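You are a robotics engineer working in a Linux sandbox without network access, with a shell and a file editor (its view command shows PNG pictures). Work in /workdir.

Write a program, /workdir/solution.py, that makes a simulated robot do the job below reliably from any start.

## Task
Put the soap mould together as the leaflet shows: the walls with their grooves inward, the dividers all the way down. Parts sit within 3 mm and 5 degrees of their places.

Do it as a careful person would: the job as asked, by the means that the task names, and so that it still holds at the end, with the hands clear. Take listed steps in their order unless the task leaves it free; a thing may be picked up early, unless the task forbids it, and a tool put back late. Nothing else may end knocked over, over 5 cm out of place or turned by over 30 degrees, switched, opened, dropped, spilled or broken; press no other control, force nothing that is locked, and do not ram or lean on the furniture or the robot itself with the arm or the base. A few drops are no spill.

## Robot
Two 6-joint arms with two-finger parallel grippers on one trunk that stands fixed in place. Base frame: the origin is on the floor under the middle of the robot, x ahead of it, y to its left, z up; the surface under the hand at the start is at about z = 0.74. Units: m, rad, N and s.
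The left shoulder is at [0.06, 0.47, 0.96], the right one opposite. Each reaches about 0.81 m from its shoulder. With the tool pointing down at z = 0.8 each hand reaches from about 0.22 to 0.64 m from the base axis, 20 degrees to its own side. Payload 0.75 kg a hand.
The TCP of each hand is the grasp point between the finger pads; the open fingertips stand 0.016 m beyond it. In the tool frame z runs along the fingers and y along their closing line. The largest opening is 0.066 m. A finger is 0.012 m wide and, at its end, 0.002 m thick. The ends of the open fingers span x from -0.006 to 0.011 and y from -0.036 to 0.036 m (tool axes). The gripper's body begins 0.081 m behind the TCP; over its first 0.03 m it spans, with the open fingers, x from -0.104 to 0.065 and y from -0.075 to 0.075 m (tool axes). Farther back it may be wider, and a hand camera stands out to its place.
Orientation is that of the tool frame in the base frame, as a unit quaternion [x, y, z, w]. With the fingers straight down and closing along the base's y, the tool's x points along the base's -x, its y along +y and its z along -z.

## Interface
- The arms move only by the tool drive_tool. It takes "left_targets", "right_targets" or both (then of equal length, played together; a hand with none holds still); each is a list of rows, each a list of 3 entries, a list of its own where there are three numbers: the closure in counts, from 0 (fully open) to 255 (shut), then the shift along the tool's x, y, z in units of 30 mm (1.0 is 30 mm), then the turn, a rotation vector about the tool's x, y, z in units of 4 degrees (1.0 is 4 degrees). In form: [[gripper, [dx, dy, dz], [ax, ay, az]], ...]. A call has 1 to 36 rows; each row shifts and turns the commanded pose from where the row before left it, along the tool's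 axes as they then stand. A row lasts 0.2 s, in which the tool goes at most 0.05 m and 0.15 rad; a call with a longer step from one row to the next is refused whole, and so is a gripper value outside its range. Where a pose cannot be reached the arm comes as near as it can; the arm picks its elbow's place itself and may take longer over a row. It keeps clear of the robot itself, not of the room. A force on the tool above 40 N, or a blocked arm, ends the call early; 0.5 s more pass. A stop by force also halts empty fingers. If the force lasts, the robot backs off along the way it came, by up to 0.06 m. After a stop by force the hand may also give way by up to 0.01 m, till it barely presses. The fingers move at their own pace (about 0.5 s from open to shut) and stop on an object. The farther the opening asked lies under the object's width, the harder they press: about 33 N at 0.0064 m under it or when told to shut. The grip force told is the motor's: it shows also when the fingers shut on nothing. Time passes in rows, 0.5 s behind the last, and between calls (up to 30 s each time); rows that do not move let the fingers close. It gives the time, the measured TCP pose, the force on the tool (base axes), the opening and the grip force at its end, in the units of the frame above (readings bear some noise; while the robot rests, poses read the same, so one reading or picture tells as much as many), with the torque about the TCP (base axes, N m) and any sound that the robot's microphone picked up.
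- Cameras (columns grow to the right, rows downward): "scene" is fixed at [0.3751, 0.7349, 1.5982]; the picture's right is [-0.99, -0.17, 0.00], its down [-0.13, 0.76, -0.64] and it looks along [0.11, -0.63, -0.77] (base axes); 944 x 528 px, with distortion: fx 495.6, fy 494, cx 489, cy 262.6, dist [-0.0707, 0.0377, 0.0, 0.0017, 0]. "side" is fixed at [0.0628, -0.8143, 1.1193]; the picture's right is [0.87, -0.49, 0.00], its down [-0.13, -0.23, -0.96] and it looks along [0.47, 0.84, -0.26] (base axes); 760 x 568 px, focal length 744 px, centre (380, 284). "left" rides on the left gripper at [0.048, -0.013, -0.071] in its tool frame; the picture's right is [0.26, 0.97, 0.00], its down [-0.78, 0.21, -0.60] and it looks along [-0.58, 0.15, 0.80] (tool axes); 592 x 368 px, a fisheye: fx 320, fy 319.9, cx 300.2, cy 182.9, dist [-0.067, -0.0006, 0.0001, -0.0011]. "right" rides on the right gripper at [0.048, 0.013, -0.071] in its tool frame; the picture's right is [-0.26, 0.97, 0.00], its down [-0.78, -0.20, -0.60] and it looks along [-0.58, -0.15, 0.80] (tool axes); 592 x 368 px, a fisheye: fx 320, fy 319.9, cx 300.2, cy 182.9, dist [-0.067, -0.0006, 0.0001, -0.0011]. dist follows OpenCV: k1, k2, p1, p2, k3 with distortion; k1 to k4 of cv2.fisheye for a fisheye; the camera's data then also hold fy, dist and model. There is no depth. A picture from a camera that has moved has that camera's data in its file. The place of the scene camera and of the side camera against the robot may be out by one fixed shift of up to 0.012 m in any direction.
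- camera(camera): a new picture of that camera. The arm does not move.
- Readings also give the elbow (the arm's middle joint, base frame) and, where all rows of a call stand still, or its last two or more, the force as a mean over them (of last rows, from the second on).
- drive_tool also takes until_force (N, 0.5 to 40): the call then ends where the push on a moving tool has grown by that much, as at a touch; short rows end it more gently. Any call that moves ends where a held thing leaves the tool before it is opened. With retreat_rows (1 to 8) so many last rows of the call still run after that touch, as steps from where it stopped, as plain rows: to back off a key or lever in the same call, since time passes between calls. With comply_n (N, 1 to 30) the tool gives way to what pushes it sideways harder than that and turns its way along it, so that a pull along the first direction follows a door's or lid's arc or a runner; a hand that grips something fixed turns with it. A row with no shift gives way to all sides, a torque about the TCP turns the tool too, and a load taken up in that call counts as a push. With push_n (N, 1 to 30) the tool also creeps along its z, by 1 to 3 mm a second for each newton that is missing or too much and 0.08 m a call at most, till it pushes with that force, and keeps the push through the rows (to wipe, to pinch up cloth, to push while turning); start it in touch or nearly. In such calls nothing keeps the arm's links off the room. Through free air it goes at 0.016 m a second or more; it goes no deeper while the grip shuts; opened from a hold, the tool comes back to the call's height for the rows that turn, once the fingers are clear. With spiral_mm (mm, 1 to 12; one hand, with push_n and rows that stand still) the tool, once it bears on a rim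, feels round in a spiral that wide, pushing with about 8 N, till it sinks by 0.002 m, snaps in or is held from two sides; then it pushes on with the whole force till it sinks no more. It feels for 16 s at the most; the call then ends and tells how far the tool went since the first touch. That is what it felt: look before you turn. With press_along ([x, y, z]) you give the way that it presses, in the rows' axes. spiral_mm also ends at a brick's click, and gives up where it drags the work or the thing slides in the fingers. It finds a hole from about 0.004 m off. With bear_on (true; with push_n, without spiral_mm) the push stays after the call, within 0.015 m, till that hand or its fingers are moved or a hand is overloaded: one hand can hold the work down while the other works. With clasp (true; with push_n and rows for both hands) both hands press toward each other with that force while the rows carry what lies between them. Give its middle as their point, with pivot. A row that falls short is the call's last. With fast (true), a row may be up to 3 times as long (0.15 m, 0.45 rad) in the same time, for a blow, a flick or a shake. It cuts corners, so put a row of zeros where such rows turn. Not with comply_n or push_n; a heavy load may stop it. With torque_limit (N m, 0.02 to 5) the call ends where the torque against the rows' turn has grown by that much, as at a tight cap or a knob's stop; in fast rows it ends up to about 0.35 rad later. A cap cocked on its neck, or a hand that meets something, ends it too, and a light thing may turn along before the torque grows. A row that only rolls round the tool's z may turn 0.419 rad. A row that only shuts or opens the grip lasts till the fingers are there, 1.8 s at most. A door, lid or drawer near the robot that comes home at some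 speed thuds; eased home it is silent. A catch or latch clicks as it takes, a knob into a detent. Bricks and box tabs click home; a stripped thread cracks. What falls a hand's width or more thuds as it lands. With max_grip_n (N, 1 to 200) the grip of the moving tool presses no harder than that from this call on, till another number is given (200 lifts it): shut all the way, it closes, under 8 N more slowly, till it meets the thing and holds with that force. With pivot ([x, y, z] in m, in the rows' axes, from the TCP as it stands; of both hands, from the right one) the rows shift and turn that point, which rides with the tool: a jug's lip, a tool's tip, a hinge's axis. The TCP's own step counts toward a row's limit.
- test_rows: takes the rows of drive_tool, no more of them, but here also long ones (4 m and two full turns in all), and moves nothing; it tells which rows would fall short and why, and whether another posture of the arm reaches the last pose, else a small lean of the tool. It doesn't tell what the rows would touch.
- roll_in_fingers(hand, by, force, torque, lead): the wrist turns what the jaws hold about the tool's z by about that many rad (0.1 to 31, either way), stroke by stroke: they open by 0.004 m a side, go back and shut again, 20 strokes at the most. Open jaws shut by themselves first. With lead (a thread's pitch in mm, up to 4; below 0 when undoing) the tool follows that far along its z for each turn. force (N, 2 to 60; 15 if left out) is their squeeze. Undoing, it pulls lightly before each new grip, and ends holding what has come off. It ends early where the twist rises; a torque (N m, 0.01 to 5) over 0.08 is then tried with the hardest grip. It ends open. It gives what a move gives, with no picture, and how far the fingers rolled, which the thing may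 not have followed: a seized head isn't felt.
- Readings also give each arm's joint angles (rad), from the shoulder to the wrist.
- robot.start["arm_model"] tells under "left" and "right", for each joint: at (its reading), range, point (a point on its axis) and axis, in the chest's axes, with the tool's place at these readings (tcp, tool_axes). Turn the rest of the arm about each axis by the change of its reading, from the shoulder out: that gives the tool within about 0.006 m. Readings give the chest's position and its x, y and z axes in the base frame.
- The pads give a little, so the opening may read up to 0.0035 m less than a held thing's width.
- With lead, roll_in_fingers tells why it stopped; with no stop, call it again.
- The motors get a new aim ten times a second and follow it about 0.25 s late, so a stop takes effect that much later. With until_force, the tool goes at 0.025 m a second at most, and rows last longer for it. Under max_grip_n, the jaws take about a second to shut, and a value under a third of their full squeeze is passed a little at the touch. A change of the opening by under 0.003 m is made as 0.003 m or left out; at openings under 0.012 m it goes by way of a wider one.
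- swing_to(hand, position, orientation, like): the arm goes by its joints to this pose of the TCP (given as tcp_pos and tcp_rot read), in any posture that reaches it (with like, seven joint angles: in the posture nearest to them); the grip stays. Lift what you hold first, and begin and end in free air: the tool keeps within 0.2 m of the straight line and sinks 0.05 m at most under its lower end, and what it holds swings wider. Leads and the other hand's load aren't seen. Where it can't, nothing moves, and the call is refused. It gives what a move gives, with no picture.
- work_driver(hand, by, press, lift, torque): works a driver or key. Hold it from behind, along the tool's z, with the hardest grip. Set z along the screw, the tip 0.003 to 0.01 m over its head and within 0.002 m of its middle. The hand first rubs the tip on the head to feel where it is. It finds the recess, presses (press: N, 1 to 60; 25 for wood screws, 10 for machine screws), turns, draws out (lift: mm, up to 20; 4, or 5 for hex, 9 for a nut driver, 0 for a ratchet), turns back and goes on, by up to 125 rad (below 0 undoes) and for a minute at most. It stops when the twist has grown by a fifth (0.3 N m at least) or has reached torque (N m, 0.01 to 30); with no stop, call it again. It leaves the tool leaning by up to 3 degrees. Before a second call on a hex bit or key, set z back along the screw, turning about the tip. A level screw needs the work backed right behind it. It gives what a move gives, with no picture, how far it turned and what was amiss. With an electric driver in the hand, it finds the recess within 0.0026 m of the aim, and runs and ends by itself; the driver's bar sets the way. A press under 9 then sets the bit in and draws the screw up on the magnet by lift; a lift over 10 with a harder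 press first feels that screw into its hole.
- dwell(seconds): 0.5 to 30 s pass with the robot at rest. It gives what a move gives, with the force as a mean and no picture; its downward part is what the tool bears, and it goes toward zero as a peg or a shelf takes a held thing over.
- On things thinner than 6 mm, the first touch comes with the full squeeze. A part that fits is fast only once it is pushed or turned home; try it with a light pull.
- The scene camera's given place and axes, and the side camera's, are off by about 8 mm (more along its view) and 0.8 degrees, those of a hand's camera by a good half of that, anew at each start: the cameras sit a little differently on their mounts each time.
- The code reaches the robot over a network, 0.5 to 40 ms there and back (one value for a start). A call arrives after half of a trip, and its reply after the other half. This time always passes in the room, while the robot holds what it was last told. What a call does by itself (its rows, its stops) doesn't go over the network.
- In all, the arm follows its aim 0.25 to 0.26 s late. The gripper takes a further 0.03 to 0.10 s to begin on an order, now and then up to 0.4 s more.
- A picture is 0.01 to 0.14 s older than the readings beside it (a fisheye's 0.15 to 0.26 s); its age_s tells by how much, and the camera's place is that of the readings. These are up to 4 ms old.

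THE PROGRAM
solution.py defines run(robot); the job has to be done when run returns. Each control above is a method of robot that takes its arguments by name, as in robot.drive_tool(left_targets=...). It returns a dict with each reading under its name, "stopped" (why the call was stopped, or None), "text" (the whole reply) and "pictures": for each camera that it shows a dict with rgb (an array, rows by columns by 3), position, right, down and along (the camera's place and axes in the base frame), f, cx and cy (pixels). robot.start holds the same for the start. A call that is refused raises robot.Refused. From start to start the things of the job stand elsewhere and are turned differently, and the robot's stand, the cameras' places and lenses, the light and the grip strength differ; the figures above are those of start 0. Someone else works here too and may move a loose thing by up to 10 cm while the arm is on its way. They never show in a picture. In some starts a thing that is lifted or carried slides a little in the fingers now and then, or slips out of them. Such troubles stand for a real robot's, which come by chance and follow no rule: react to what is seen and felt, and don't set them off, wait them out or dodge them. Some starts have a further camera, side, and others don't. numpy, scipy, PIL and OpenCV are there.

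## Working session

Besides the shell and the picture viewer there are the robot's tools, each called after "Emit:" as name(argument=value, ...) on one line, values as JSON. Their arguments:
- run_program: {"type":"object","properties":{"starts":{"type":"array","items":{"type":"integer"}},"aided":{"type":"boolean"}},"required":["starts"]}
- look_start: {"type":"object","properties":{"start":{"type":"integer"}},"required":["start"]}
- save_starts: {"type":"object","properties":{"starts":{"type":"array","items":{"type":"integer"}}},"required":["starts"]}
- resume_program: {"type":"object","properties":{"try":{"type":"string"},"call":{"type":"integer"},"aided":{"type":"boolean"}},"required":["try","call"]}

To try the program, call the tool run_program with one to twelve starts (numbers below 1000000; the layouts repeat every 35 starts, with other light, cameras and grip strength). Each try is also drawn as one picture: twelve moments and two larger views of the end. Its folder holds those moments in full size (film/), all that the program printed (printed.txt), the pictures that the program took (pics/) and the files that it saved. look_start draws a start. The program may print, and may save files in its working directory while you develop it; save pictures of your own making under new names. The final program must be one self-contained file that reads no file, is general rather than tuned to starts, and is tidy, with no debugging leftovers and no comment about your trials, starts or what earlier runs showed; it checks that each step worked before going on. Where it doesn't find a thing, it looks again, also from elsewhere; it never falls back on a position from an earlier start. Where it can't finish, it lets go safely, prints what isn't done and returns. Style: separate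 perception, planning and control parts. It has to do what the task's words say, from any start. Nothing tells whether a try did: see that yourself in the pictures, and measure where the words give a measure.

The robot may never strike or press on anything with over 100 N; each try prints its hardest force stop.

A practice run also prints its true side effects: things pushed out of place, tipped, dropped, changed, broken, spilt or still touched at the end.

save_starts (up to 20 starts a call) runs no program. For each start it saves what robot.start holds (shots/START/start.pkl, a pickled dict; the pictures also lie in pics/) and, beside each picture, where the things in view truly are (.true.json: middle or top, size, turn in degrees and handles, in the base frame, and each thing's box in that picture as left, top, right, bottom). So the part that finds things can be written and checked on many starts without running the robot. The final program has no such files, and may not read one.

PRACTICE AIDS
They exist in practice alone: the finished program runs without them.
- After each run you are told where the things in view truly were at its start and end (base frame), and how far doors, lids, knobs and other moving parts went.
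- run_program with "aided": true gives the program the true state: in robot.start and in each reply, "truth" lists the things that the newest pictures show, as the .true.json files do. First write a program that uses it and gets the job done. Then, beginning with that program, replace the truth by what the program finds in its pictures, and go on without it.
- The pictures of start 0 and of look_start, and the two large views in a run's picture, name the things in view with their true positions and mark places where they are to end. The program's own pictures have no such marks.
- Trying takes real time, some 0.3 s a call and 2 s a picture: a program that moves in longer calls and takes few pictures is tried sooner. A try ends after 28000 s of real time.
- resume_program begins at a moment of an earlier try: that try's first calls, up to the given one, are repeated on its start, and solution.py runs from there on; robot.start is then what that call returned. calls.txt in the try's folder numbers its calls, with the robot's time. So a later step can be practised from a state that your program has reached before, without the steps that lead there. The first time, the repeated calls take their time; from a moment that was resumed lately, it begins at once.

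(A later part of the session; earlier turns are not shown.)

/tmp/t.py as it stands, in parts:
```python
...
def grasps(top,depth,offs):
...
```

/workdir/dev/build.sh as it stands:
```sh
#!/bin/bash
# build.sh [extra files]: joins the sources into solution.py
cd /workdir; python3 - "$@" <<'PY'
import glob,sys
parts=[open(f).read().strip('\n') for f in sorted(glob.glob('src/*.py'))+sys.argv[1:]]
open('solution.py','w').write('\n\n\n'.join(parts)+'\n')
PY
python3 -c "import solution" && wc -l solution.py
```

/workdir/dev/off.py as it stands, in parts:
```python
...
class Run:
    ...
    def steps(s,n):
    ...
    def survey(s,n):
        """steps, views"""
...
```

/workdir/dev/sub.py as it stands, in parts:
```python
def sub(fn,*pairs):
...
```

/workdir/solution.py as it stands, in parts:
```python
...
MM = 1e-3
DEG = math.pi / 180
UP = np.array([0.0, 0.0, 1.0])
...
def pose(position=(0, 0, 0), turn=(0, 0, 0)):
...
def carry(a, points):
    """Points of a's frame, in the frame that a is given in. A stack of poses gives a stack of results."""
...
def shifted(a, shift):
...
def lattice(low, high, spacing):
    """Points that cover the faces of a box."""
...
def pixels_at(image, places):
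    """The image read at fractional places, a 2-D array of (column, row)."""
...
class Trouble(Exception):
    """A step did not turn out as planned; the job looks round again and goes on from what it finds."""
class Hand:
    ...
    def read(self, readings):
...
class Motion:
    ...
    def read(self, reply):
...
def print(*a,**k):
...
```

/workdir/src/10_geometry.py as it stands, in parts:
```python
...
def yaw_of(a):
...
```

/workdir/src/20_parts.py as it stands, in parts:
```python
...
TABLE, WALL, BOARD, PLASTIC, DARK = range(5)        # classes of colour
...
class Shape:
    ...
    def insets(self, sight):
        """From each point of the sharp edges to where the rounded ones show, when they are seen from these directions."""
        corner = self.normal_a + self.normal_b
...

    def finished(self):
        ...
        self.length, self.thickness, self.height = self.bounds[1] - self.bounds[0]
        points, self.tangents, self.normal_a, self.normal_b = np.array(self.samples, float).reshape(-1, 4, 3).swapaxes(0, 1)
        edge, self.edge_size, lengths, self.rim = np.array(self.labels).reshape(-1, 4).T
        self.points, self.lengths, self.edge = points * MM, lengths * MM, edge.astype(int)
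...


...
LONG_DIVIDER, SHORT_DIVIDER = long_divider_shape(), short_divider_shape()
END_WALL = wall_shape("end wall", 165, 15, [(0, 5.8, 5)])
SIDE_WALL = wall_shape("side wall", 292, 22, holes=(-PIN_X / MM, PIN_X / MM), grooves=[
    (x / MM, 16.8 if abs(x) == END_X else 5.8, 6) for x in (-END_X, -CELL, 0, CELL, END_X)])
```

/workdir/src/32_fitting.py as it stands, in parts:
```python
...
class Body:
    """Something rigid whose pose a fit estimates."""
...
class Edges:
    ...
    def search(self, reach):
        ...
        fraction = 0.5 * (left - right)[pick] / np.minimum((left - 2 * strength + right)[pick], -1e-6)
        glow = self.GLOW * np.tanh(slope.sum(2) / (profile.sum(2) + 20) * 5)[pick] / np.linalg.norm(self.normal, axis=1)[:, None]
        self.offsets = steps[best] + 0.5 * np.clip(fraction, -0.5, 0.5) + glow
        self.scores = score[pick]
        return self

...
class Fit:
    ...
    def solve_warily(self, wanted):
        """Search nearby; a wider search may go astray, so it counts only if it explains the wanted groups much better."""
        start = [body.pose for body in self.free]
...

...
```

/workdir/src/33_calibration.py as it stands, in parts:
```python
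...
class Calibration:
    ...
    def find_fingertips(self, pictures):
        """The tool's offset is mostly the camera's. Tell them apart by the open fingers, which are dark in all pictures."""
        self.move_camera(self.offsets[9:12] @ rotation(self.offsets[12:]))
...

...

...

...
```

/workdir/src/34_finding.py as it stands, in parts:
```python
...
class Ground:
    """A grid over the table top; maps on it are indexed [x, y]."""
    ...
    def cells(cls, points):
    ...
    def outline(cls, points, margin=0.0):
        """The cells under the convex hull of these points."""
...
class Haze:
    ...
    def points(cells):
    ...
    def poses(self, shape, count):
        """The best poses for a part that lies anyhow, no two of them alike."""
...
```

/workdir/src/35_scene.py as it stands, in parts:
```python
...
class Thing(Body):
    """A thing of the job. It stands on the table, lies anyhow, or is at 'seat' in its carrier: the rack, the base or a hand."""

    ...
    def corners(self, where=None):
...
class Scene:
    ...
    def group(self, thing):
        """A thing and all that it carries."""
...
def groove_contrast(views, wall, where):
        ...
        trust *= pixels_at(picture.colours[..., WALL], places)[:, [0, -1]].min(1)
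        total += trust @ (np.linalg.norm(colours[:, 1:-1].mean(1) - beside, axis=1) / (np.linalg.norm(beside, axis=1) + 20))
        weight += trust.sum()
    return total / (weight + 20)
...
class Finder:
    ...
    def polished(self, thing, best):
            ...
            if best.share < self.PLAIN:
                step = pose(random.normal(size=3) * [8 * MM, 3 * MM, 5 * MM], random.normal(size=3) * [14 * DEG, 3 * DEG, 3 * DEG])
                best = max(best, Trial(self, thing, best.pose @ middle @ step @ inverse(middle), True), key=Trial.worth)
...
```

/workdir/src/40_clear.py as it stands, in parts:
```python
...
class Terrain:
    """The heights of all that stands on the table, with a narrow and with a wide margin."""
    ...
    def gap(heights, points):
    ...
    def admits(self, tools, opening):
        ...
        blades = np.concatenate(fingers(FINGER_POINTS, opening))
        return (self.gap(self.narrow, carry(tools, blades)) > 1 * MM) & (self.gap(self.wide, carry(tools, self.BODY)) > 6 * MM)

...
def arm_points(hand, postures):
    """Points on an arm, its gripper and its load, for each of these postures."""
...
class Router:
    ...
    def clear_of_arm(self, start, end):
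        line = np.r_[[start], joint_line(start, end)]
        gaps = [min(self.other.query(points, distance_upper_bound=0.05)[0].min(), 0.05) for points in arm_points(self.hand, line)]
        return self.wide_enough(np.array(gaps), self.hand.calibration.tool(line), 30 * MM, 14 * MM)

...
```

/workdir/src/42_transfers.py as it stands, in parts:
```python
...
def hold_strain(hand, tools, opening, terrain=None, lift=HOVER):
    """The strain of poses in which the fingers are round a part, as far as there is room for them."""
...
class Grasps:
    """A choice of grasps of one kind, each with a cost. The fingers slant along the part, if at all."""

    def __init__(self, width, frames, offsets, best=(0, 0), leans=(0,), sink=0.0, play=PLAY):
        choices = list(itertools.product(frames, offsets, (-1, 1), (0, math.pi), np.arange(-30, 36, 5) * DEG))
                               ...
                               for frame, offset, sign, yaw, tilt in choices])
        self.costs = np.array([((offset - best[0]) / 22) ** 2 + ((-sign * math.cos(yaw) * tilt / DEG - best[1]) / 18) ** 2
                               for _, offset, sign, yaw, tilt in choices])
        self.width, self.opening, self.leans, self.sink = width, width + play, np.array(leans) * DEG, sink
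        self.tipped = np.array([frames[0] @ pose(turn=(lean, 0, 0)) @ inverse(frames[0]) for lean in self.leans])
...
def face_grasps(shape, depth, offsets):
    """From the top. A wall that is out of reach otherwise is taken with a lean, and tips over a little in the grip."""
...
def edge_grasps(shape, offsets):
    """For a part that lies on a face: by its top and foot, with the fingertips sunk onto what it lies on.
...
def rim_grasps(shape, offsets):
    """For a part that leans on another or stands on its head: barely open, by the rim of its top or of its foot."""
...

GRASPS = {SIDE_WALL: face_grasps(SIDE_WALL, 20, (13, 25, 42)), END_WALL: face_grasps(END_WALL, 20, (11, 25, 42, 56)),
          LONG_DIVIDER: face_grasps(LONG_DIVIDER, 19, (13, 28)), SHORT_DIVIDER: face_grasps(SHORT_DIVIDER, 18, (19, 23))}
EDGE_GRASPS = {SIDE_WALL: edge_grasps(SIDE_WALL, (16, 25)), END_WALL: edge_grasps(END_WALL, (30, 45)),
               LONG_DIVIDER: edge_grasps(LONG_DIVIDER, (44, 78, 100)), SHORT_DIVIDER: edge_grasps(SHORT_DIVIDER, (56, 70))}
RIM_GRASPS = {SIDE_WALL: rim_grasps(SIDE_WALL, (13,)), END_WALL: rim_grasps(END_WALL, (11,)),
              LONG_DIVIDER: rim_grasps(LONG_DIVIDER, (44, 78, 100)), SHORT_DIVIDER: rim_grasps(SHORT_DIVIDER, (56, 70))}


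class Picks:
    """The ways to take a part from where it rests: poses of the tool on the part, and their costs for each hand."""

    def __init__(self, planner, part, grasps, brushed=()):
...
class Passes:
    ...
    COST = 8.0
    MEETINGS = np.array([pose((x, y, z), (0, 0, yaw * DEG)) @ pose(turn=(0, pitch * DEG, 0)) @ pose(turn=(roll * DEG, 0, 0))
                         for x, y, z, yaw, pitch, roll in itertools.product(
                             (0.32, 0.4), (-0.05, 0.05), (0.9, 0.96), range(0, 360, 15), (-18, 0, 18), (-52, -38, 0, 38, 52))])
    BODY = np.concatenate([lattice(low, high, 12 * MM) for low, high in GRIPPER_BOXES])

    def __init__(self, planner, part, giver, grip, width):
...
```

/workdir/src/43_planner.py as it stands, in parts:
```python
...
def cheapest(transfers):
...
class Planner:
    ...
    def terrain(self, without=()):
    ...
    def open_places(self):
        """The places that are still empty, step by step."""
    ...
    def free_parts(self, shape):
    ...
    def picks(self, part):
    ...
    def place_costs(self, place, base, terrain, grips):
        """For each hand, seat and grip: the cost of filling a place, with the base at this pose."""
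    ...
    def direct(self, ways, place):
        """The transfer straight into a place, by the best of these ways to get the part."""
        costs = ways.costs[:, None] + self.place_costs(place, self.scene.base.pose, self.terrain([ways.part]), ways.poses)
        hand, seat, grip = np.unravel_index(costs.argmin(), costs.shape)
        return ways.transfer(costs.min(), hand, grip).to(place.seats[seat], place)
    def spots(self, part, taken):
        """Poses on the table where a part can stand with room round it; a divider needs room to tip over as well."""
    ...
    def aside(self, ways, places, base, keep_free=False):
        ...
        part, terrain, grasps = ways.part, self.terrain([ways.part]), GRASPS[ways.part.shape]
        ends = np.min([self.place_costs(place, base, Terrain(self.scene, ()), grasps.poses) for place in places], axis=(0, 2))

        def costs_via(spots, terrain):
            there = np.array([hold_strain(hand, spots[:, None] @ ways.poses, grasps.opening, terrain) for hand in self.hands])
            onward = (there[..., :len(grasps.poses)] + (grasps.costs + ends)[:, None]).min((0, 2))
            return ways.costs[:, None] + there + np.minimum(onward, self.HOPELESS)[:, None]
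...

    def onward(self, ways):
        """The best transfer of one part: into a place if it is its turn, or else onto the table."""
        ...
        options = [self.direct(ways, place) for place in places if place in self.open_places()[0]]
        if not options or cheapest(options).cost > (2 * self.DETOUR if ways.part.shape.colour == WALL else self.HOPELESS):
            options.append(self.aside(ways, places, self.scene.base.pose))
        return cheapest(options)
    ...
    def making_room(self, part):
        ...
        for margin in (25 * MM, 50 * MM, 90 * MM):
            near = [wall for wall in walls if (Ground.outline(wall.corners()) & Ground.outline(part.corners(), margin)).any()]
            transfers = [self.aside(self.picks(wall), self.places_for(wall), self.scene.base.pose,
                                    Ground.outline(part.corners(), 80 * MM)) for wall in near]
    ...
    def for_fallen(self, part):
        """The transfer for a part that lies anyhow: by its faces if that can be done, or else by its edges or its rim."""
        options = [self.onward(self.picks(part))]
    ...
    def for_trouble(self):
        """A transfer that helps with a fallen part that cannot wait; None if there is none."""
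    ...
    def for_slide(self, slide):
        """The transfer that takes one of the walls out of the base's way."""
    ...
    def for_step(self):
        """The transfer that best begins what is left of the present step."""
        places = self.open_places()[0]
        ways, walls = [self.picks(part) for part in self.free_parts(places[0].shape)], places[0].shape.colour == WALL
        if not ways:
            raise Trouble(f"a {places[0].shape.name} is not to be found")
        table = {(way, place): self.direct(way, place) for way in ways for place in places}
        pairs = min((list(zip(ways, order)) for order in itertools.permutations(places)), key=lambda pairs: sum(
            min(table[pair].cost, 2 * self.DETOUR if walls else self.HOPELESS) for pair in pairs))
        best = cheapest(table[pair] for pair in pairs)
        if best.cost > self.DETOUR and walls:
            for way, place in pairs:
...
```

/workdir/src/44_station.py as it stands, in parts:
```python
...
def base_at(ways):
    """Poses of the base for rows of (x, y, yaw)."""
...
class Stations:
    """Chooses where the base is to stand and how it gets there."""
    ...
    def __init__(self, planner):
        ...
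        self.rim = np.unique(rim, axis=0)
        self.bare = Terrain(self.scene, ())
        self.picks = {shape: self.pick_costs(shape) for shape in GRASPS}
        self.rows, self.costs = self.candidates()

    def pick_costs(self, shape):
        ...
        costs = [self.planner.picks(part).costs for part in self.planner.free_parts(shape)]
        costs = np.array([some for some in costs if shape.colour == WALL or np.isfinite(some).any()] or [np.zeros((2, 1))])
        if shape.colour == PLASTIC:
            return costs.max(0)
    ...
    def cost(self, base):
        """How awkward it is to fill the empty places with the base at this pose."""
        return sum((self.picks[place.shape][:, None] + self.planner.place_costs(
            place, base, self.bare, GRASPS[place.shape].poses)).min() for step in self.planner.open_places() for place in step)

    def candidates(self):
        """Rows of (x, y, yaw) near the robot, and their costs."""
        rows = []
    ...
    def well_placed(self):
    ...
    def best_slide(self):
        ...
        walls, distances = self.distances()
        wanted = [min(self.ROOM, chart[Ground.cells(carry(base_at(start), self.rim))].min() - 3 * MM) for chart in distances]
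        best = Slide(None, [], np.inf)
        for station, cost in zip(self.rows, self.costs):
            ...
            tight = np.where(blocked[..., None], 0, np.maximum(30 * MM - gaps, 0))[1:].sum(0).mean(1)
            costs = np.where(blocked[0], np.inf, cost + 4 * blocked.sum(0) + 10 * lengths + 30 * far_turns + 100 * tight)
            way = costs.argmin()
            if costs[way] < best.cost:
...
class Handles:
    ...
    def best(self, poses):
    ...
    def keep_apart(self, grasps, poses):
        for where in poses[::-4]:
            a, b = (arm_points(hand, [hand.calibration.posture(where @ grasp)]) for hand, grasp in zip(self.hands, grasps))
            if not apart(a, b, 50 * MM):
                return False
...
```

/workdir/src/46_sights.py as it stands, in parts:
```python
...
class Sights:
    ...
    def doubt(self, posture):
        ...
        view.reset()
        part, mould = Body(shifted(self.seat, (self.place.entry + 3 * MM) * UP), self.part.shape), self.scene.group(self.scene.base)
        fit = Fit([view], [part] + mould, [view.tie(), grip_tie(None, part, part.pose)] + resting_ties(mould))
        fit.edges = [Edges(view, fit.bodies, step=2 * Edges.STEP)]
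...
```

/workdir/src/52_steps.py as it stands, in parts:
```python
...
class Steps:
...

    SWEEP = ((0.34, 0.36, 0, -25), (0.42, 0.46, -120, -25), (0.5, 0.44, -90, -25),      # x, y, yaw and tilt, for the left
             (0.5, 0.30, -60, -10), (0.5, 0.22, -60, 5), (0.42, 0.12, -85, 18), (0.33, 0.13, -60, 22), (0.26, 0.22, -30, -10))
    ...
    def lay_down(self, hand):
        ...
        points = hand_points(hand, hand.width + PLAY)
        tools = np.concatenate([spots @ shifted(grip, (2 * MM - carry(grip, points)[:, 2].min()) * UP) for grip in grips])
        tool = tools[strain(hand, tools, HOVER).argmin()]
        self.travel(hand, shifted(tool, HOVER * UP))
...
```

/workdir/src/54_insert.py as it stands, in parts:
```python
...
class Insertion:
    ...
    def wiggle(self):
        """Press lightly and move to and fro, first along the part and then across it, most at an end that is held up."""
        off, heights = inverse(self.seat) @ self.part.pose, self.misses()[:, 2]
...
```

```bash
cd /workdir; cat src/34_finding.py; sed -n 74,84p src/42_transfers.py | cut -c1-60
```

```text
# ============================================================================
# Perception: finding things on the table
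# ============================================================================

class Ground:
    """A grid over the table top; maps on it are indexed [x, y]."""

    STEP = 4 * MM
    ORIGIN = np.array([0.10, -0.70])
    SHAPE = (240, 351)
    POINTS = ORIGIN + STEP * np.moveaxis(np.indices(SHAPE), 0, -1)

    @classmethod
    def cells(cls, points):
        index = np.rint((points[..., :2] - cls.ORIGIN) / cls.STEP).astype(int)
        return np.clip(index[..., 0], 0, cls.SHAPE[0] - 1), np.clip(index[..., 1], 0, cls.SHAPE[1] - 1)

    @classmethod
    def outline(cls, points, margin=0.0):
        """The cells under the convex hull of these points."""
        out = np.zeros(cls.SHAPE, np.uint8)
        corners = np.int32(np.rint((points[:, 1::-1] - cls.ORIGIN[::-1]) / cls.STEP * 16))
        cv2.fillConvexPoly(out, cv2.convexHull(corners), 1, shift=4)
        return grown(out, margin) > 0

    @classmethod
    def seen_at(cls, view, height):
        """The colours that a view shows on a level plane, and how far each cell can be trusted."""
        points = carry(inverse(view.camera), np.dstack([cls.POINTS, np.full(cls.SHAPE, TABLE_Z + height)]))
        picture, distance = view.picture, np.linalg.norm(points, axis=2)
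        places = picture.lens.project(points)
        colours = np.dstack([pixels_at(picture.colours[..., :3], places), pixels_at(picture.colours[..., 3:], places)])
        shown = picture.lens.inside(places, 1) & (points[..., 2] > 0.3 * distance) & (pixels_at(picture.blind, places) == 0)
        return colours, shown * np.minimum(0.45 / distance, 1.0) ** 3


def grown(chart, margin):
    size = 2 * round(margin / Ground.STEP) + 1
    return cv2.dilate(chart, cv2.getStructuringElement(cv2.MORPH_ELLIPSE, (size, size)))


def evidence(views, colours, heights, doubt=0.15):
    """A map from -1 (bare table) to 1 (something of these colours stands here, up to these heights)."""
    total, weight = np.zeros(Ground.SHAPE), np.full(Ground.SHAPE, doubt)
    for view in views:
        shown, trust = zip(*(Ground.seen_at(view, height) for height in heights))
        shown, trust = np.array(shown), np.array(trust)
        hidden = shown[..., DARK] + (trust == 0)
        wanted = np.maximum(shown[..., colours].sum(-1), hidden).min(0)
        bare = (shown[..., TABLE] * (trust > 0)).max(0)
        trust = trust.max(0) * np.clip(1 - hidden.max(0), 0, 1) + 2 * trust.max(0) * bare * (len(views) > 1)
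        total += trust * (np.minimum(wanted, 1) * 1.3 - 0.3 - 0.7 * bare)
        weight += trust
    return np.float32(total / weight)


def rectangles(chart, length, width, count):
    """The best places for a rectangle with high values inside and low ones round it: (score, pose on the table)."""
    rim, yaws = 14 * MM, np.arange(0, 180, 3) * DEG
    size = math.ceil(math.hypot(length / 2 + rim, width / 2 + rim) / Ground.STEP)
    offsets = (np.moveaxis(np.indices((2 * size + 1,) * 2), 0, -1) - size) * Ground.STEP
    scores = []
    for yaw in yaws:
        along, across = np.moveaxis(np.abs(offsets @ about_z(yaw)[:2, :2]), -1, 0)
        beyond = np.maximum(along - length / 2, across - width / 2)
        inside = soft_step(-beyond, Ground.STEP / 2) * (beyond > -3 * rim)
        outside = soft_step(beyond, Ground.STEP / 2) * (beyond < rim) * np.where(across < width / 2, max(1, 0.4 * length / width), 1)
        kernel = inside / inside.sum() - 0.5 * outside / outside.sum()
        scores.append(cv2.filter2D(chart, -1, np.float32(kernel), borderType=cv2.BORDER_CONSTANT))
    scores, found = np.array(scores), []
    for _ in range(count):
        turn, row, column = np.unravel_index(scores.argmax(), scores.shape)
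        found.append((scores.max(), flat_pose(*Ground.POINTS[row, column], TABLE_Z, yaws[turn])))
        near = np.linalg.norm(Ground.POINTS - Ground.POINTS[row, column], axis=2) < 25 * MM
        scores[(np.abs(wrap(yaws - yaws[turn], math.pi)) < 20 * DEG)[:, None, None] & near] = -np.inf
    return found


class Haze:
    """For each spot in the air over the table: how well the views agree on a colour there that no known thing explains."""

    LEVELS = 28
    REACH = 0.4         # from where a part was last

    def __init__(self, views, colour, known, floor, last):
        away = np.linalg.norm(Ground.POINTS - last[:2], axis=2)
        cells = np.argwhere(np.repeat((floor & (away < self.REACH))[..., None], self.LEVELS, 2))
        total, weight = np.zeros(len(cells)), np.full(len(cells), 0.8)
        for view in views:
            open_ = np.flatnonzero(total > -1.5)
            votes, trust = self.votes(view, colour, known, floor, self.points(cells[open_]))
            total[open_] += trust * votes
            weight[open_] += trust
        self.values = np.full(Ground.SHAPE + (self.LEVELS,), -0.7, np.float32)
        self.values[tuple(cells.T)] = total / weight

    @staticmethod
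    def points(cells):
        return np.r_[Ground.ORIGIN, TABLE_Z + Ground.STEP / 2] + Ground.STEP * cells

    @staticmethod
    def backdrop(view, colour, known, floor):
        """For every second pixel: the distance to a known thing, and whether this colour is to be expected there anyway."""
        lens, eye = view.picture.lens, view.camera[:3, 3]
        pixels = np.moveaxis(np.mgrid[:lens.height:2, :lens.width:2][::-1], 0, -1)
        rays = lens.rays(pixels.reshape(-1, 2)) @ view.camera[:3, :3].T
        depth, index, _ = cast_rays(eye, rays, known)
        on_table = floor[Ground.cells(eye + rays * (eye[2] - TABLE_Z) / np.maximum(-rays[:, 2:], 1e-3))]
        expected = np.where(index < 0, ~on_table, np.array([thing.shape.colour == colour for thing in known])[index])
        return depth.reshape(pixels.shape[:2]), cv2.dilate(np.uint8(expected).reshape(pixels.shape[:2]), np.ones((3, 3)))

    def votes(self, view, colour, known, floor, points):
        picture, local = view.picture, carry(inverse(view.camera), points)
        depth, expected = self.backdrop(view, colour, known, floor)
        places, distance = picture.lens.project(local), np.linalg.norm(local, axis=1)
        column, row = np.clip(np.rint(places).astype(int), 0, [picture.lens.width - 1, picture.lens.height - 1]).T
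        shown, dark = picture.colours[row, column, colour], picture.colours[row, column, DARK]
        trust = picture.lens.inside(places) & (picture.blind[row, column] == 0) & (local[:, 2] > 0.3 * distance) \
            & (distance < depth[row // 2, column // 2] + 2 * MM)
        votes = shown * (1 - 0.75 * expected[row // 2, column // 2]) - (1 - shown - dark)
        return votes, trust * (1 - 0.7 * dark) * np.minimum(0.4 / distance, 1) ** 2

    def merits(self, poses, points):
        cells = (carry(poses, points) - self.points(0)) / Ground.STEP
        sunk = np.maximum(-0.5 - cells[..., 2], 0)
        return (ndimage.map_coordinates(self.values, np.moveaxis(cells, -1, 0), order=1, mode="nearest") - sunk).mean(-1)

    def poses(self, shape, count):
        """The best poses for a part that lies anyhow, no two of them alike."""
        random, odds = np.random.default_rng(0), np.maximum(self.values - 0.15, 0).ravel().astype(float) ** 2
        if not odds.any():
            return []
        middle = np.array([0, 0, BREADTH / 2])
        points = lattice((-shape.length / 2 + 3 * MM, 2 * MM - shape.thickness / 2, 3 * MM - BREADTH / 2),
                         (shape.length / 2 - 3 * MM, shape.thickness / 2 - 2 * MM, BREADTH / 2 - 3 * MM), 20 * MM)
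        poses = np.tile(np.eye(4), (6000, 1, 1))
        poses[:, :3, 3] = self.points(np.array(np.unravel_index(
            random.choice(len(odds), len(poses), p=odds / odds.sum()), self.values.shape)).T)
        poses[:, :3, :3] = Rotation.from_euler("ZYX", random.normal(size=(len(poses), 3)) * [9, 0.2, 9]).as_matrix()
        poses = poses[np.argsort(-self.merits(poses, points))[:150]]
        for size in np.geomspace(1, 0.06, 40):
            tried = np.repeat(poses[:, None], 9, 1)
            steps = size * random.normal(size=(len(poses), 8, 6)) * (random.random((len(poses), 8, 6)) < 0.5)
            tried[:, 1:, :3, 3] += (poses[:, None, :3, :3] @ (steps[..., :3, None] * [[0.03], [0.012], [0.012]]))[..., 0]
            tried[:, 1:, :3, :3] @= Rotation.from_rotvec(
                (steps[..., 3:] * [0.7, 0.2, 0.2]).reshape(-1, 3)).as_matrix().reshape(-1, 8, 3, 3)
            poses = tried[np.arange(len(poses)), self.merits(tried, points).argmax(1)]
        found = []
        for where in poses[np.argsort(-self.merits(poses, points))]:
            spots = cKDTree(carry(where, points))
            if len(found) < count and all(spots.query(carry(other, points))[0].mean() > 7 * MM for other in found):
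                found.append(where)
        return [where @ pose(turn=(roll, 0, 0)) @ pose(-middle) for where in found for roll in (0, math.pi)]
    return Grasps(shape.thickness, frames, offsets, (offsets


GRASPS = {SIDE_WALL: face_grasps(SIDE_WALL, 20, (13, 25, 42)
          LONG_DIVIDER: face_grasps(LONG_DIVIDER, 19, (13, 2
EDGE_GRASPS = {SIDE_WALL: edge_grasps(SIDE_WALL, (16, 25)), 
               LONG_DIVIDER: edge_grasps(LONG_DIVIDER, (44, 
RIM_GRASPS = {SIDE_WALL: rim_grasps(SIDE_WALL, (13,)), END_W
              LONG_DIVIDER: rim_grasps(LONG_DIVIDER, (44, 78
```

```bash
cd /workdir; cp -r src bak/src_c; cat > /tmp/e6.py <<'EOF'
exec(open('/workdir/dev/sub.py').read())
s=open('/workdir/src/00_head.py').read()
open('/workdir/src/00_head.py','w').write('''"""Puts a soap mould together: side walls onto the base's pins, end walls, the long divider, the short dividers.

Perception fits edge models of the parts to the pictures of the two hand cameras, and with them the arms' errors.
Planning chooses where the base is slid to, and the hand, the grasp and the way for each part.
Control lowers each part while the other hand watches, and looks round anew whenever a step has failed.
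"""

'''+s)
sub('src/20_parts.py',
'From each point of the sharp edges to where the rounded ones show, when they are seen from these directions.','From each point of the sharp edges to where the rounded ones show, as seen from these directions.',
'''        points, self.tangents, self.normal_a, self.normal_b = np.array(self.samples, float).reshape(-1, 4, 3).swapaxes(0, 1)
''','''        samples = np.array(self.samples, float).reshape(-1, 4, 3)
        points, self.tangents, self.normal_a, self.normal_b = samples.swapaxes(0, 1)
''')
sub('src/32_fitting.py',
'''[pick] / np.linalg.norm(self.normal, axis=1)[:, None]
        self.offsets = steps[best] + 0.5 * np.clip(fraction, -0.5, 0.5) + glow
''','''[pick]
        glow /= np.linalg.norm(self.normal, axis=1)[:, None]
        self.offsets = steps[best] + 0.5 * np.clip(fraction, -0.5, 0.5) + glow
''',
'Search nearby; a wider search may go astray, so it counts only if it explains the wanted groups much better.','Search nearby. A wider search may go astray, so it counts only if it fits the wanted groups much better.')
sub('src/33_calibration.py',"The tool's offset is mostly the camera's. Tell them apart by the open fingers, which are dark in all pictures.","Tell the camera's offset from the tool's by the open fingers, which are dark in all pictures.")
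sub('src/34_finding.py',
'(points[..., 2] > 0.3 * distance) & (pixels_at(picture.blind, places) == 0)','(points[..., 2] > 0.3 * distance) \\\n            & (pixels_at(picture.blind, places) == 0)',
'(beyond < rim) * np.where(across < width / 2, max(1, 0.4 * length / width), 1)','(beyond < rim)\n        outside *= np.where(across < width / 2, max(1, 0.4 * length / width), 1)',
'For each spot in the air over the table: how well the views agree on a colour there that no known thing explains.','For each spot over the table: how well the views agree on a colour there that no known thing explains.',
'For every second pixel: the distance to a known thing, and whether this colour is to be expected there anyway.','For every second pixel: the distance to a known thing, and whether this colour is expected there anyway.',
'''        return depth.reshape(pixels.shape[:2]), cv2.dilate(np.uint8(expected).reshape(pixels.shape[:2]), np.ones((3, 3)))
''','''        expected = cv2.dilate(np.uint8(expected).reshape(pixels.shape[:2]), np.ones((3, 3)))
        return depth.reshape(expected.shape), expected
''',
'''        return (ndimage.map_coordinates(self.values, np.moveaxis(cells, -1, 0), order=1, mode="nearest") - sunk).mean(-1)
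''','''        values = ndimage.map_coordinates(self.values, np.moveaxis(cells, -1, 0), order=1, mode="nearest")
        return (values - sunk).mean(-1)
''',
'(poses[:, None, :3, :3] @ (steps[..., :3, None] * [[0.03], [0.012], [0.012]]))[..., 0]','(steps[..., :3] * [0.03, 0.012, 0.012]) @ poses[:, :3, :3].swapaxes(1, 2)')
sub('src/35_scene.py',
"A thing of the job. It stands on the table, lies anyhow, or is at 'seat' in its carrier: the rack, the base or a hand.","A thing of the job. It stands on the table, lies anyhow, or is at 'seat' in its carrier: rack, base or hand.",
'''        total += trust @ (np.linalg.norm(colours[:, 1:-1].mean(1) - beside, axis=1) / (np.linalg.norm(beside, axis=1) + 20))
''','''        change = np.linalg.norm(colours[:, 1:-1].mean(1) - beside, axis=1)
        total += trust @ (change / (np.linalg.norm(beside, axis=1) + 20))
''',
'pose(random.normal(size=3) * [8 * MM, 3 * MM, 5 * MM], random.normal(size=3) * [14 * DEG, 3 * DEG, 3 * DEG])','pose(random.normal(size=3) * [8, 3, 5] * MM, random.normal(size=3) * [14, 3, 3] * DEG)')
sub('src/40_clear.py',
'> 1 * MM) & (self.gap(self.wide','> 1 * MM) \\\n            & (self.gap(self.wide',
'[0].min(), 0.05) for points in arm_points(self.hand, line)]','[0].min(), 0.05)\n                for points in arm_points(self.hand, line)]')
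sub('src/42_transfers.py',
'''        self.costs = np.array([((offset - best[0]) / 22) ** 2 + ((-sign * math.cos(yaw) * tilt / DEG - best[1]) / 18) ** 2
                               for _, offset, sign, yaw, tilt in choices])
''','''        slants = np.array([(offset, -sign * math.cos(yaw) * tilt / DEG) for _, offset, sign, yaw, tilt in choices])
        self.costs = (((slants - best) / [22, 18]) ** 2).sum(1)
''',
'''The fingers slant along the part, if at all."""''','''The fingers slant along the part, if at all.

    Offsets from the middle are given in millimetres; 'best' is the best offset, and the best slant in degrees."""''',
('GRASPS = {SIDE_WALL: face','\n\nclass Picks'),
'''GRASPS = {SIDE_WALL: face_grasps(SIDE_WALL, 20, (13, 25, 42)),
          END_WALL: face_grasps(END_WALL, 20, (11, 25, 42, 56)),
          LONG_DIVIDER: face_grasps(LONG_DIVIDER, 19, (13, 28)),
          SHORT_DIVIDER: face_grasps(SHORT_DIVIDER, 18, (19, 23))}
EDGE_GRASPS = {shape: edge_grasps(shape, offsets) for shape, offsets in (
    (SIDE_WALL, (16, 25)), (END_WALL, (30, 45)), (LONG_DIVIDER, (44, 78, 100)), (SHORT_DIVIDER, (56, 70)))}
RIM_GRASPS = {shape: rim_grasps(shape, offsets) for shape, offsets in (
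    (SIDE_WALL, (13,)), (END_WALL, (11,)), (LONG_DIVIDER, (44, 78, 100)), (SHORT_DIVIDER, (56, 70)))}
''',
('    MEETINGS = ','    BODY = np.concatenate([lattice(low, high, 12'),
'''    MEETINGS = np.array([
        pose((x, y, z), (0, 0, yaw * DEG)) @ pose(turn=(0, pitch * DEG, 0)) @ pose(turn=(roll * DEG, 0, 0))
        for x, y, z, yaw, pitch, roll in itertools.product(
            (0.32, 0.4), (-0.05, 0.05), (0.9, 0.96), range(0, 360, 15), (-18, 0, 18), (-52, -38, 0, 38, 52))])
''')
sub('src/43_planner.py',
'''        costs = ways.costs[:, None] + self.place_costs(place, self.scene.base.pose, self.terrain([ways.part]), ways.poses)
''','''        terrain = self.terrain([ways.part])
        costs = ways.costs[:, None] + self.place_costs(place, self.scene.base.pose, terrain, ways.poses)
''',
'''        ends = np.min([self.place_costs(place, base, Terrain(self.scene, ()), grasps.poses) for place in places], axis=(0, 2))
''','''        bare = Terrain(self.scene, ())
        ends = np.min([self.place_costs(place, base, bare, grasps.poses) for place in places], axis=(0, 2))
''',
'''            there = np.array([hold_strain(hand, spots[:, None] @ ways.poses, grasps.opening, terrain) for hand in self.hands])
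''','''            tools = spots[:, None] @ ways.poses
            there = np.array([hold_strain(hand, tools, grasps.opening, terrain) for hand in self.hands])
''',
'''        if not options or cheapest(options).cost > (2 * self.DETOUR if ways.part.shape.colour == WALL else self.HOPELESS):
''','''        if not options or cheapest(options).cost > self.bearable(ways.part.shape):
''',
'''    def onward(self, ways):''','''    def bearable(self, shape):
        """The cost above which a part is rather set down on its way. A divider may tip over there."""
        return 2 * self.DETOUR if shape.colour == WALL else self.HOPELESS

    def onward(self, ways):''',
'''            near = [wall for wall in walls if (Ground.outline(wall.corners()) & Ground.outline(part.corners(), margin)).any()]
''','''            around = Ground.outline(part.corners(), margin)
            near = [wall for wall in walls if (Ground.outline(wall.corners()) & around).any()]
''',
'The transfer for a part that lies anyhow: by its faces if that can be done, or else by its edges or its rim.','The transfer for a part that lies anyhow: by its faces if it can be done, or else by its edges or its rim.',
('        places = self.open_places()[0]\n        ways, walls','        best = cheapest(table[pair]'),
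'''        places = self.open_places()[0]
        shape = places[0].shape
        ways = [self.picks(part) for part in self.free_parts(shape)]
        if not ways:
            raise Trouble(f"a {shape.name} is not to be found")
        table = {(way, place): self.direct(way, place) for way in ways for place in places}
        pairs = min((list(zip(ways, order)) for order in itertools.permutations(places)),
                    key=lambda pairs: sum(min(table[pair].cost, self.bearable(shape)) for pair in pairs))
''',
'if best.cost > self.DETOUR and walls:','if best.cost > self.DETOUR and shape.colour == WALL:')
sub('src/44_station.py',
'''        costs = np.array([some for some in costs if shape.colour == WALL or np.isfinite(some).any()] or [np.zeros((2, 1))])
''','''        costs = [some for some in costs if shape.colour == WALL or np.isfinite(some).any()]
        costs = np.array(costs or [np.zeros((2, 1))])
''',
('        return sum((self.picks[place.shape]','\n    def candidates'),
'''        total = 0.0
        for place in itertools.chain(*self.planner.open_places()):
            costs = self.planner.place_costs(place, base, self.bare, GRASPS[place.shape].poses)
            total += (self.picks[place.shape][:, None] + costs).min()
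        return total
''',
'''        wanted = [min(self.ROOM, chart[Ground.cells(carry(base_at(start), self.rim))].min() - 3 * MM) for chart in distances]
''','''        under_rim = Ground.cells(carry(base_at(start), self.rim))
        wanted = [min(self.ROOM, chart[under_rim].min() - 3 * MM) for chart in distances]
''',
'''            costs = np.where(blocked[0], np.inf, cost + 4 * blocked.sum(0) + 10 * lengths + 30 * far_turns + 100 * tight)
''','''            costs = cost + 4 * blocked.sum(0) + 10 * lengths + 30 * far_turns + 100 * tight
            costs[blocked[0]] = np.inf
''',
'(where @ grasp)]) for hand, grasp in zip(self.hands, grasps))','(where @ grasp)])\n                    for hand, grasp in zip(self.hands, grasps))')
sub('src/46_sights.py',
'''        part, mould = Body(shifted(self.seat, (self.place.entry + 3 * MM) * UP), self.part.shape), self.scene.group(self.scene.base)
''','''        part = Body(shifted(self.seat, (self.place.entry + 3 * MM) * UP), self.part.shape)
        mould = self.scene.group(self.scene.base)
''')
sub('src/52_steps.py',
('    SWEEP = (','    CLEAR_Z'),
'''    # x, y, yaw and tilt of the left hand as it looks round; the right hand mirrors it
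    SWEEP = ((0.34, 0.36, 0, -25), (0.42, 0.46, -120, -25), (0.5, 0.44, -90, -25), (0.5, 0.30, -60, -10),
             (0.5, 0.22, -60, 5), (0.42, 0.12, -85, 18), (0.33, 0.13, -60, 22), (0.26, 0.22, -30, -10))
''',
'[:, 2].min()) * UP) for grip in grips])','[:, 2].min()) * UP)\n                                for grip in grips])')
sub('src/54_insert.py','Press lightly and move to and fro, first along the part and then across it, most at an end that is held up.','Press lightly and move to and fro, along the part and then across it, most at an end that is held up.')
EOF
python3 /tmp/e6.py; awk 'length>120{print FILENAME":"FNR":"$0}' src/*.py; dev/build.sh; python3 - <<'EOF'
import ast,re,collections
s=open('/workdir/solution.py').read(); t=ast.parse(s)
names=collections.Counter(re.findall(r'[A-Za-z_]\w*',re.sub(r'""".*?"""|#.*?$','',s,flags=re.S|re.M)))
defs=set()
for n in ast.walk(t):
    if isinstance(n,(ast.FunctionDef,ast.ClassDef)): defs.add(n.name)
    elif isinstance(n,ast.Name) and isinstance(n.ctx,ast.Store): defs.add(n.id)
    elif isinstance(n,ast.Attribute) and isinstance(n.ctx,ast.Store): defs.add(n.attr)
    elif isinstance(n,ast.arg): defs.add(n.arg)
    elif isinstance(n,ast.alias): defs.add(n.asname or n.name)
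print([d for d in defs if names[d]<2])
for f in ast.walk(t):
    if isinstance(f,ast.FunctionDef):
        st={n.id for n in ast.walk(f) if isinstance(n,ast.Name) and isinstance(n.ctx,ast.Store)}|{a.arg for a in f.args.args}
        ld={n.id for n in ast.walk(f) if isinstance(n,ast.Name) and isinstance(n.ctx,ast.Load)}
        u=st-ld-{'_','self','cls'}
        if u: print(f.name,u)
EOF
```

```text
2846 solution.py
['__str__', '__len__']
```

```bash
cd /workdir; export OMP_NUM_THREADS=1 OPENBLAS_NUM_THREADS=1; cat > dev/q10.py <<'EOF'
exec(open('/workdir/dev/off.py').read())
for name in sys.argv[1].split(','):
    r=Run(name)
    ns=[n for n,S in r.S.items() if S['kind']=='survey']
    for n in ns[:3]:
        st,views=r.survey(n); lost=st.eyes.survey(views); out=[name,n,[str(x) for x in lost],[str(p) for p in st.scene.parts if p.loose]]
        if st.planner.open_places():
            S=Stations(st.planner); out.append(S.well_placed())
            if not out[-1]:
                sl=S.best_slide(); out+=[len(sl.poses),len(sl.obstacles)]
                if sl.obstacles: out.append(st.planner.for_slide(sl).cost)
                else:
                    g,w,way=Handles(st.planner).best(sl.poses); out+=[np.r_[way[0][:2,3],yaw_of(way[0])/DEG],np.r_[way[-1][:2,3],yaw_of(way[-1])/DEG]]
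            else:
                t=st.planner.for_trouble() or st.planner.for_step(); out+=[str(t.part),round(t.cost,1)]
        print(*out,flush=True)
EOF
(python3 dev/q10.py 022_start5,022_start34 2>&1 | tail -8) & (python3 dev/q10.py 022_start3,022_start29,022_start1 2>&1 | tail -10); wait; dev/build.sh dev/hook.py
```

```text
022_start5 35 [] [] False 37 1 8.990518889265916
022_start5 119 [] [] False 31 0 [  0.54  -0.1  107.7 ] [  0.35   0.05 180.  ]
022_start5 179 [] [] False 31 0 [  0.53  -0.1  109.62] [  0.35   0.04 180.  ]
022_start34 35 [] [] False 34 0 [  0.43  -0.04 111.18] [  0.38  -0.03 180.  ]
022_start34 98 [] [] False 22 0 [  0.43  -0.05 121.98] [  0.35   0.03 180.  ]
022_start34 524 [] []
022_start3 35 [] [] False 19 0 [ 0.51 -0.   23.09] [ 0.35  0.04 -0.  ]
022_start3 288 [] ['long divider'] True long divider 2.7
022_start3 479 [] []
022_start29 35 [] [] False 13 0 [ 0.44 -0.01 13.45] [0.35 0.03 0.  ]
022_start29 387 [] ['short divider'] True short divider 9.9
022_start29 525 [] []
022_start1 35 [] [] False 22 2 7.874485566619401
022_start1 477 [] []
2952 solution.py
```

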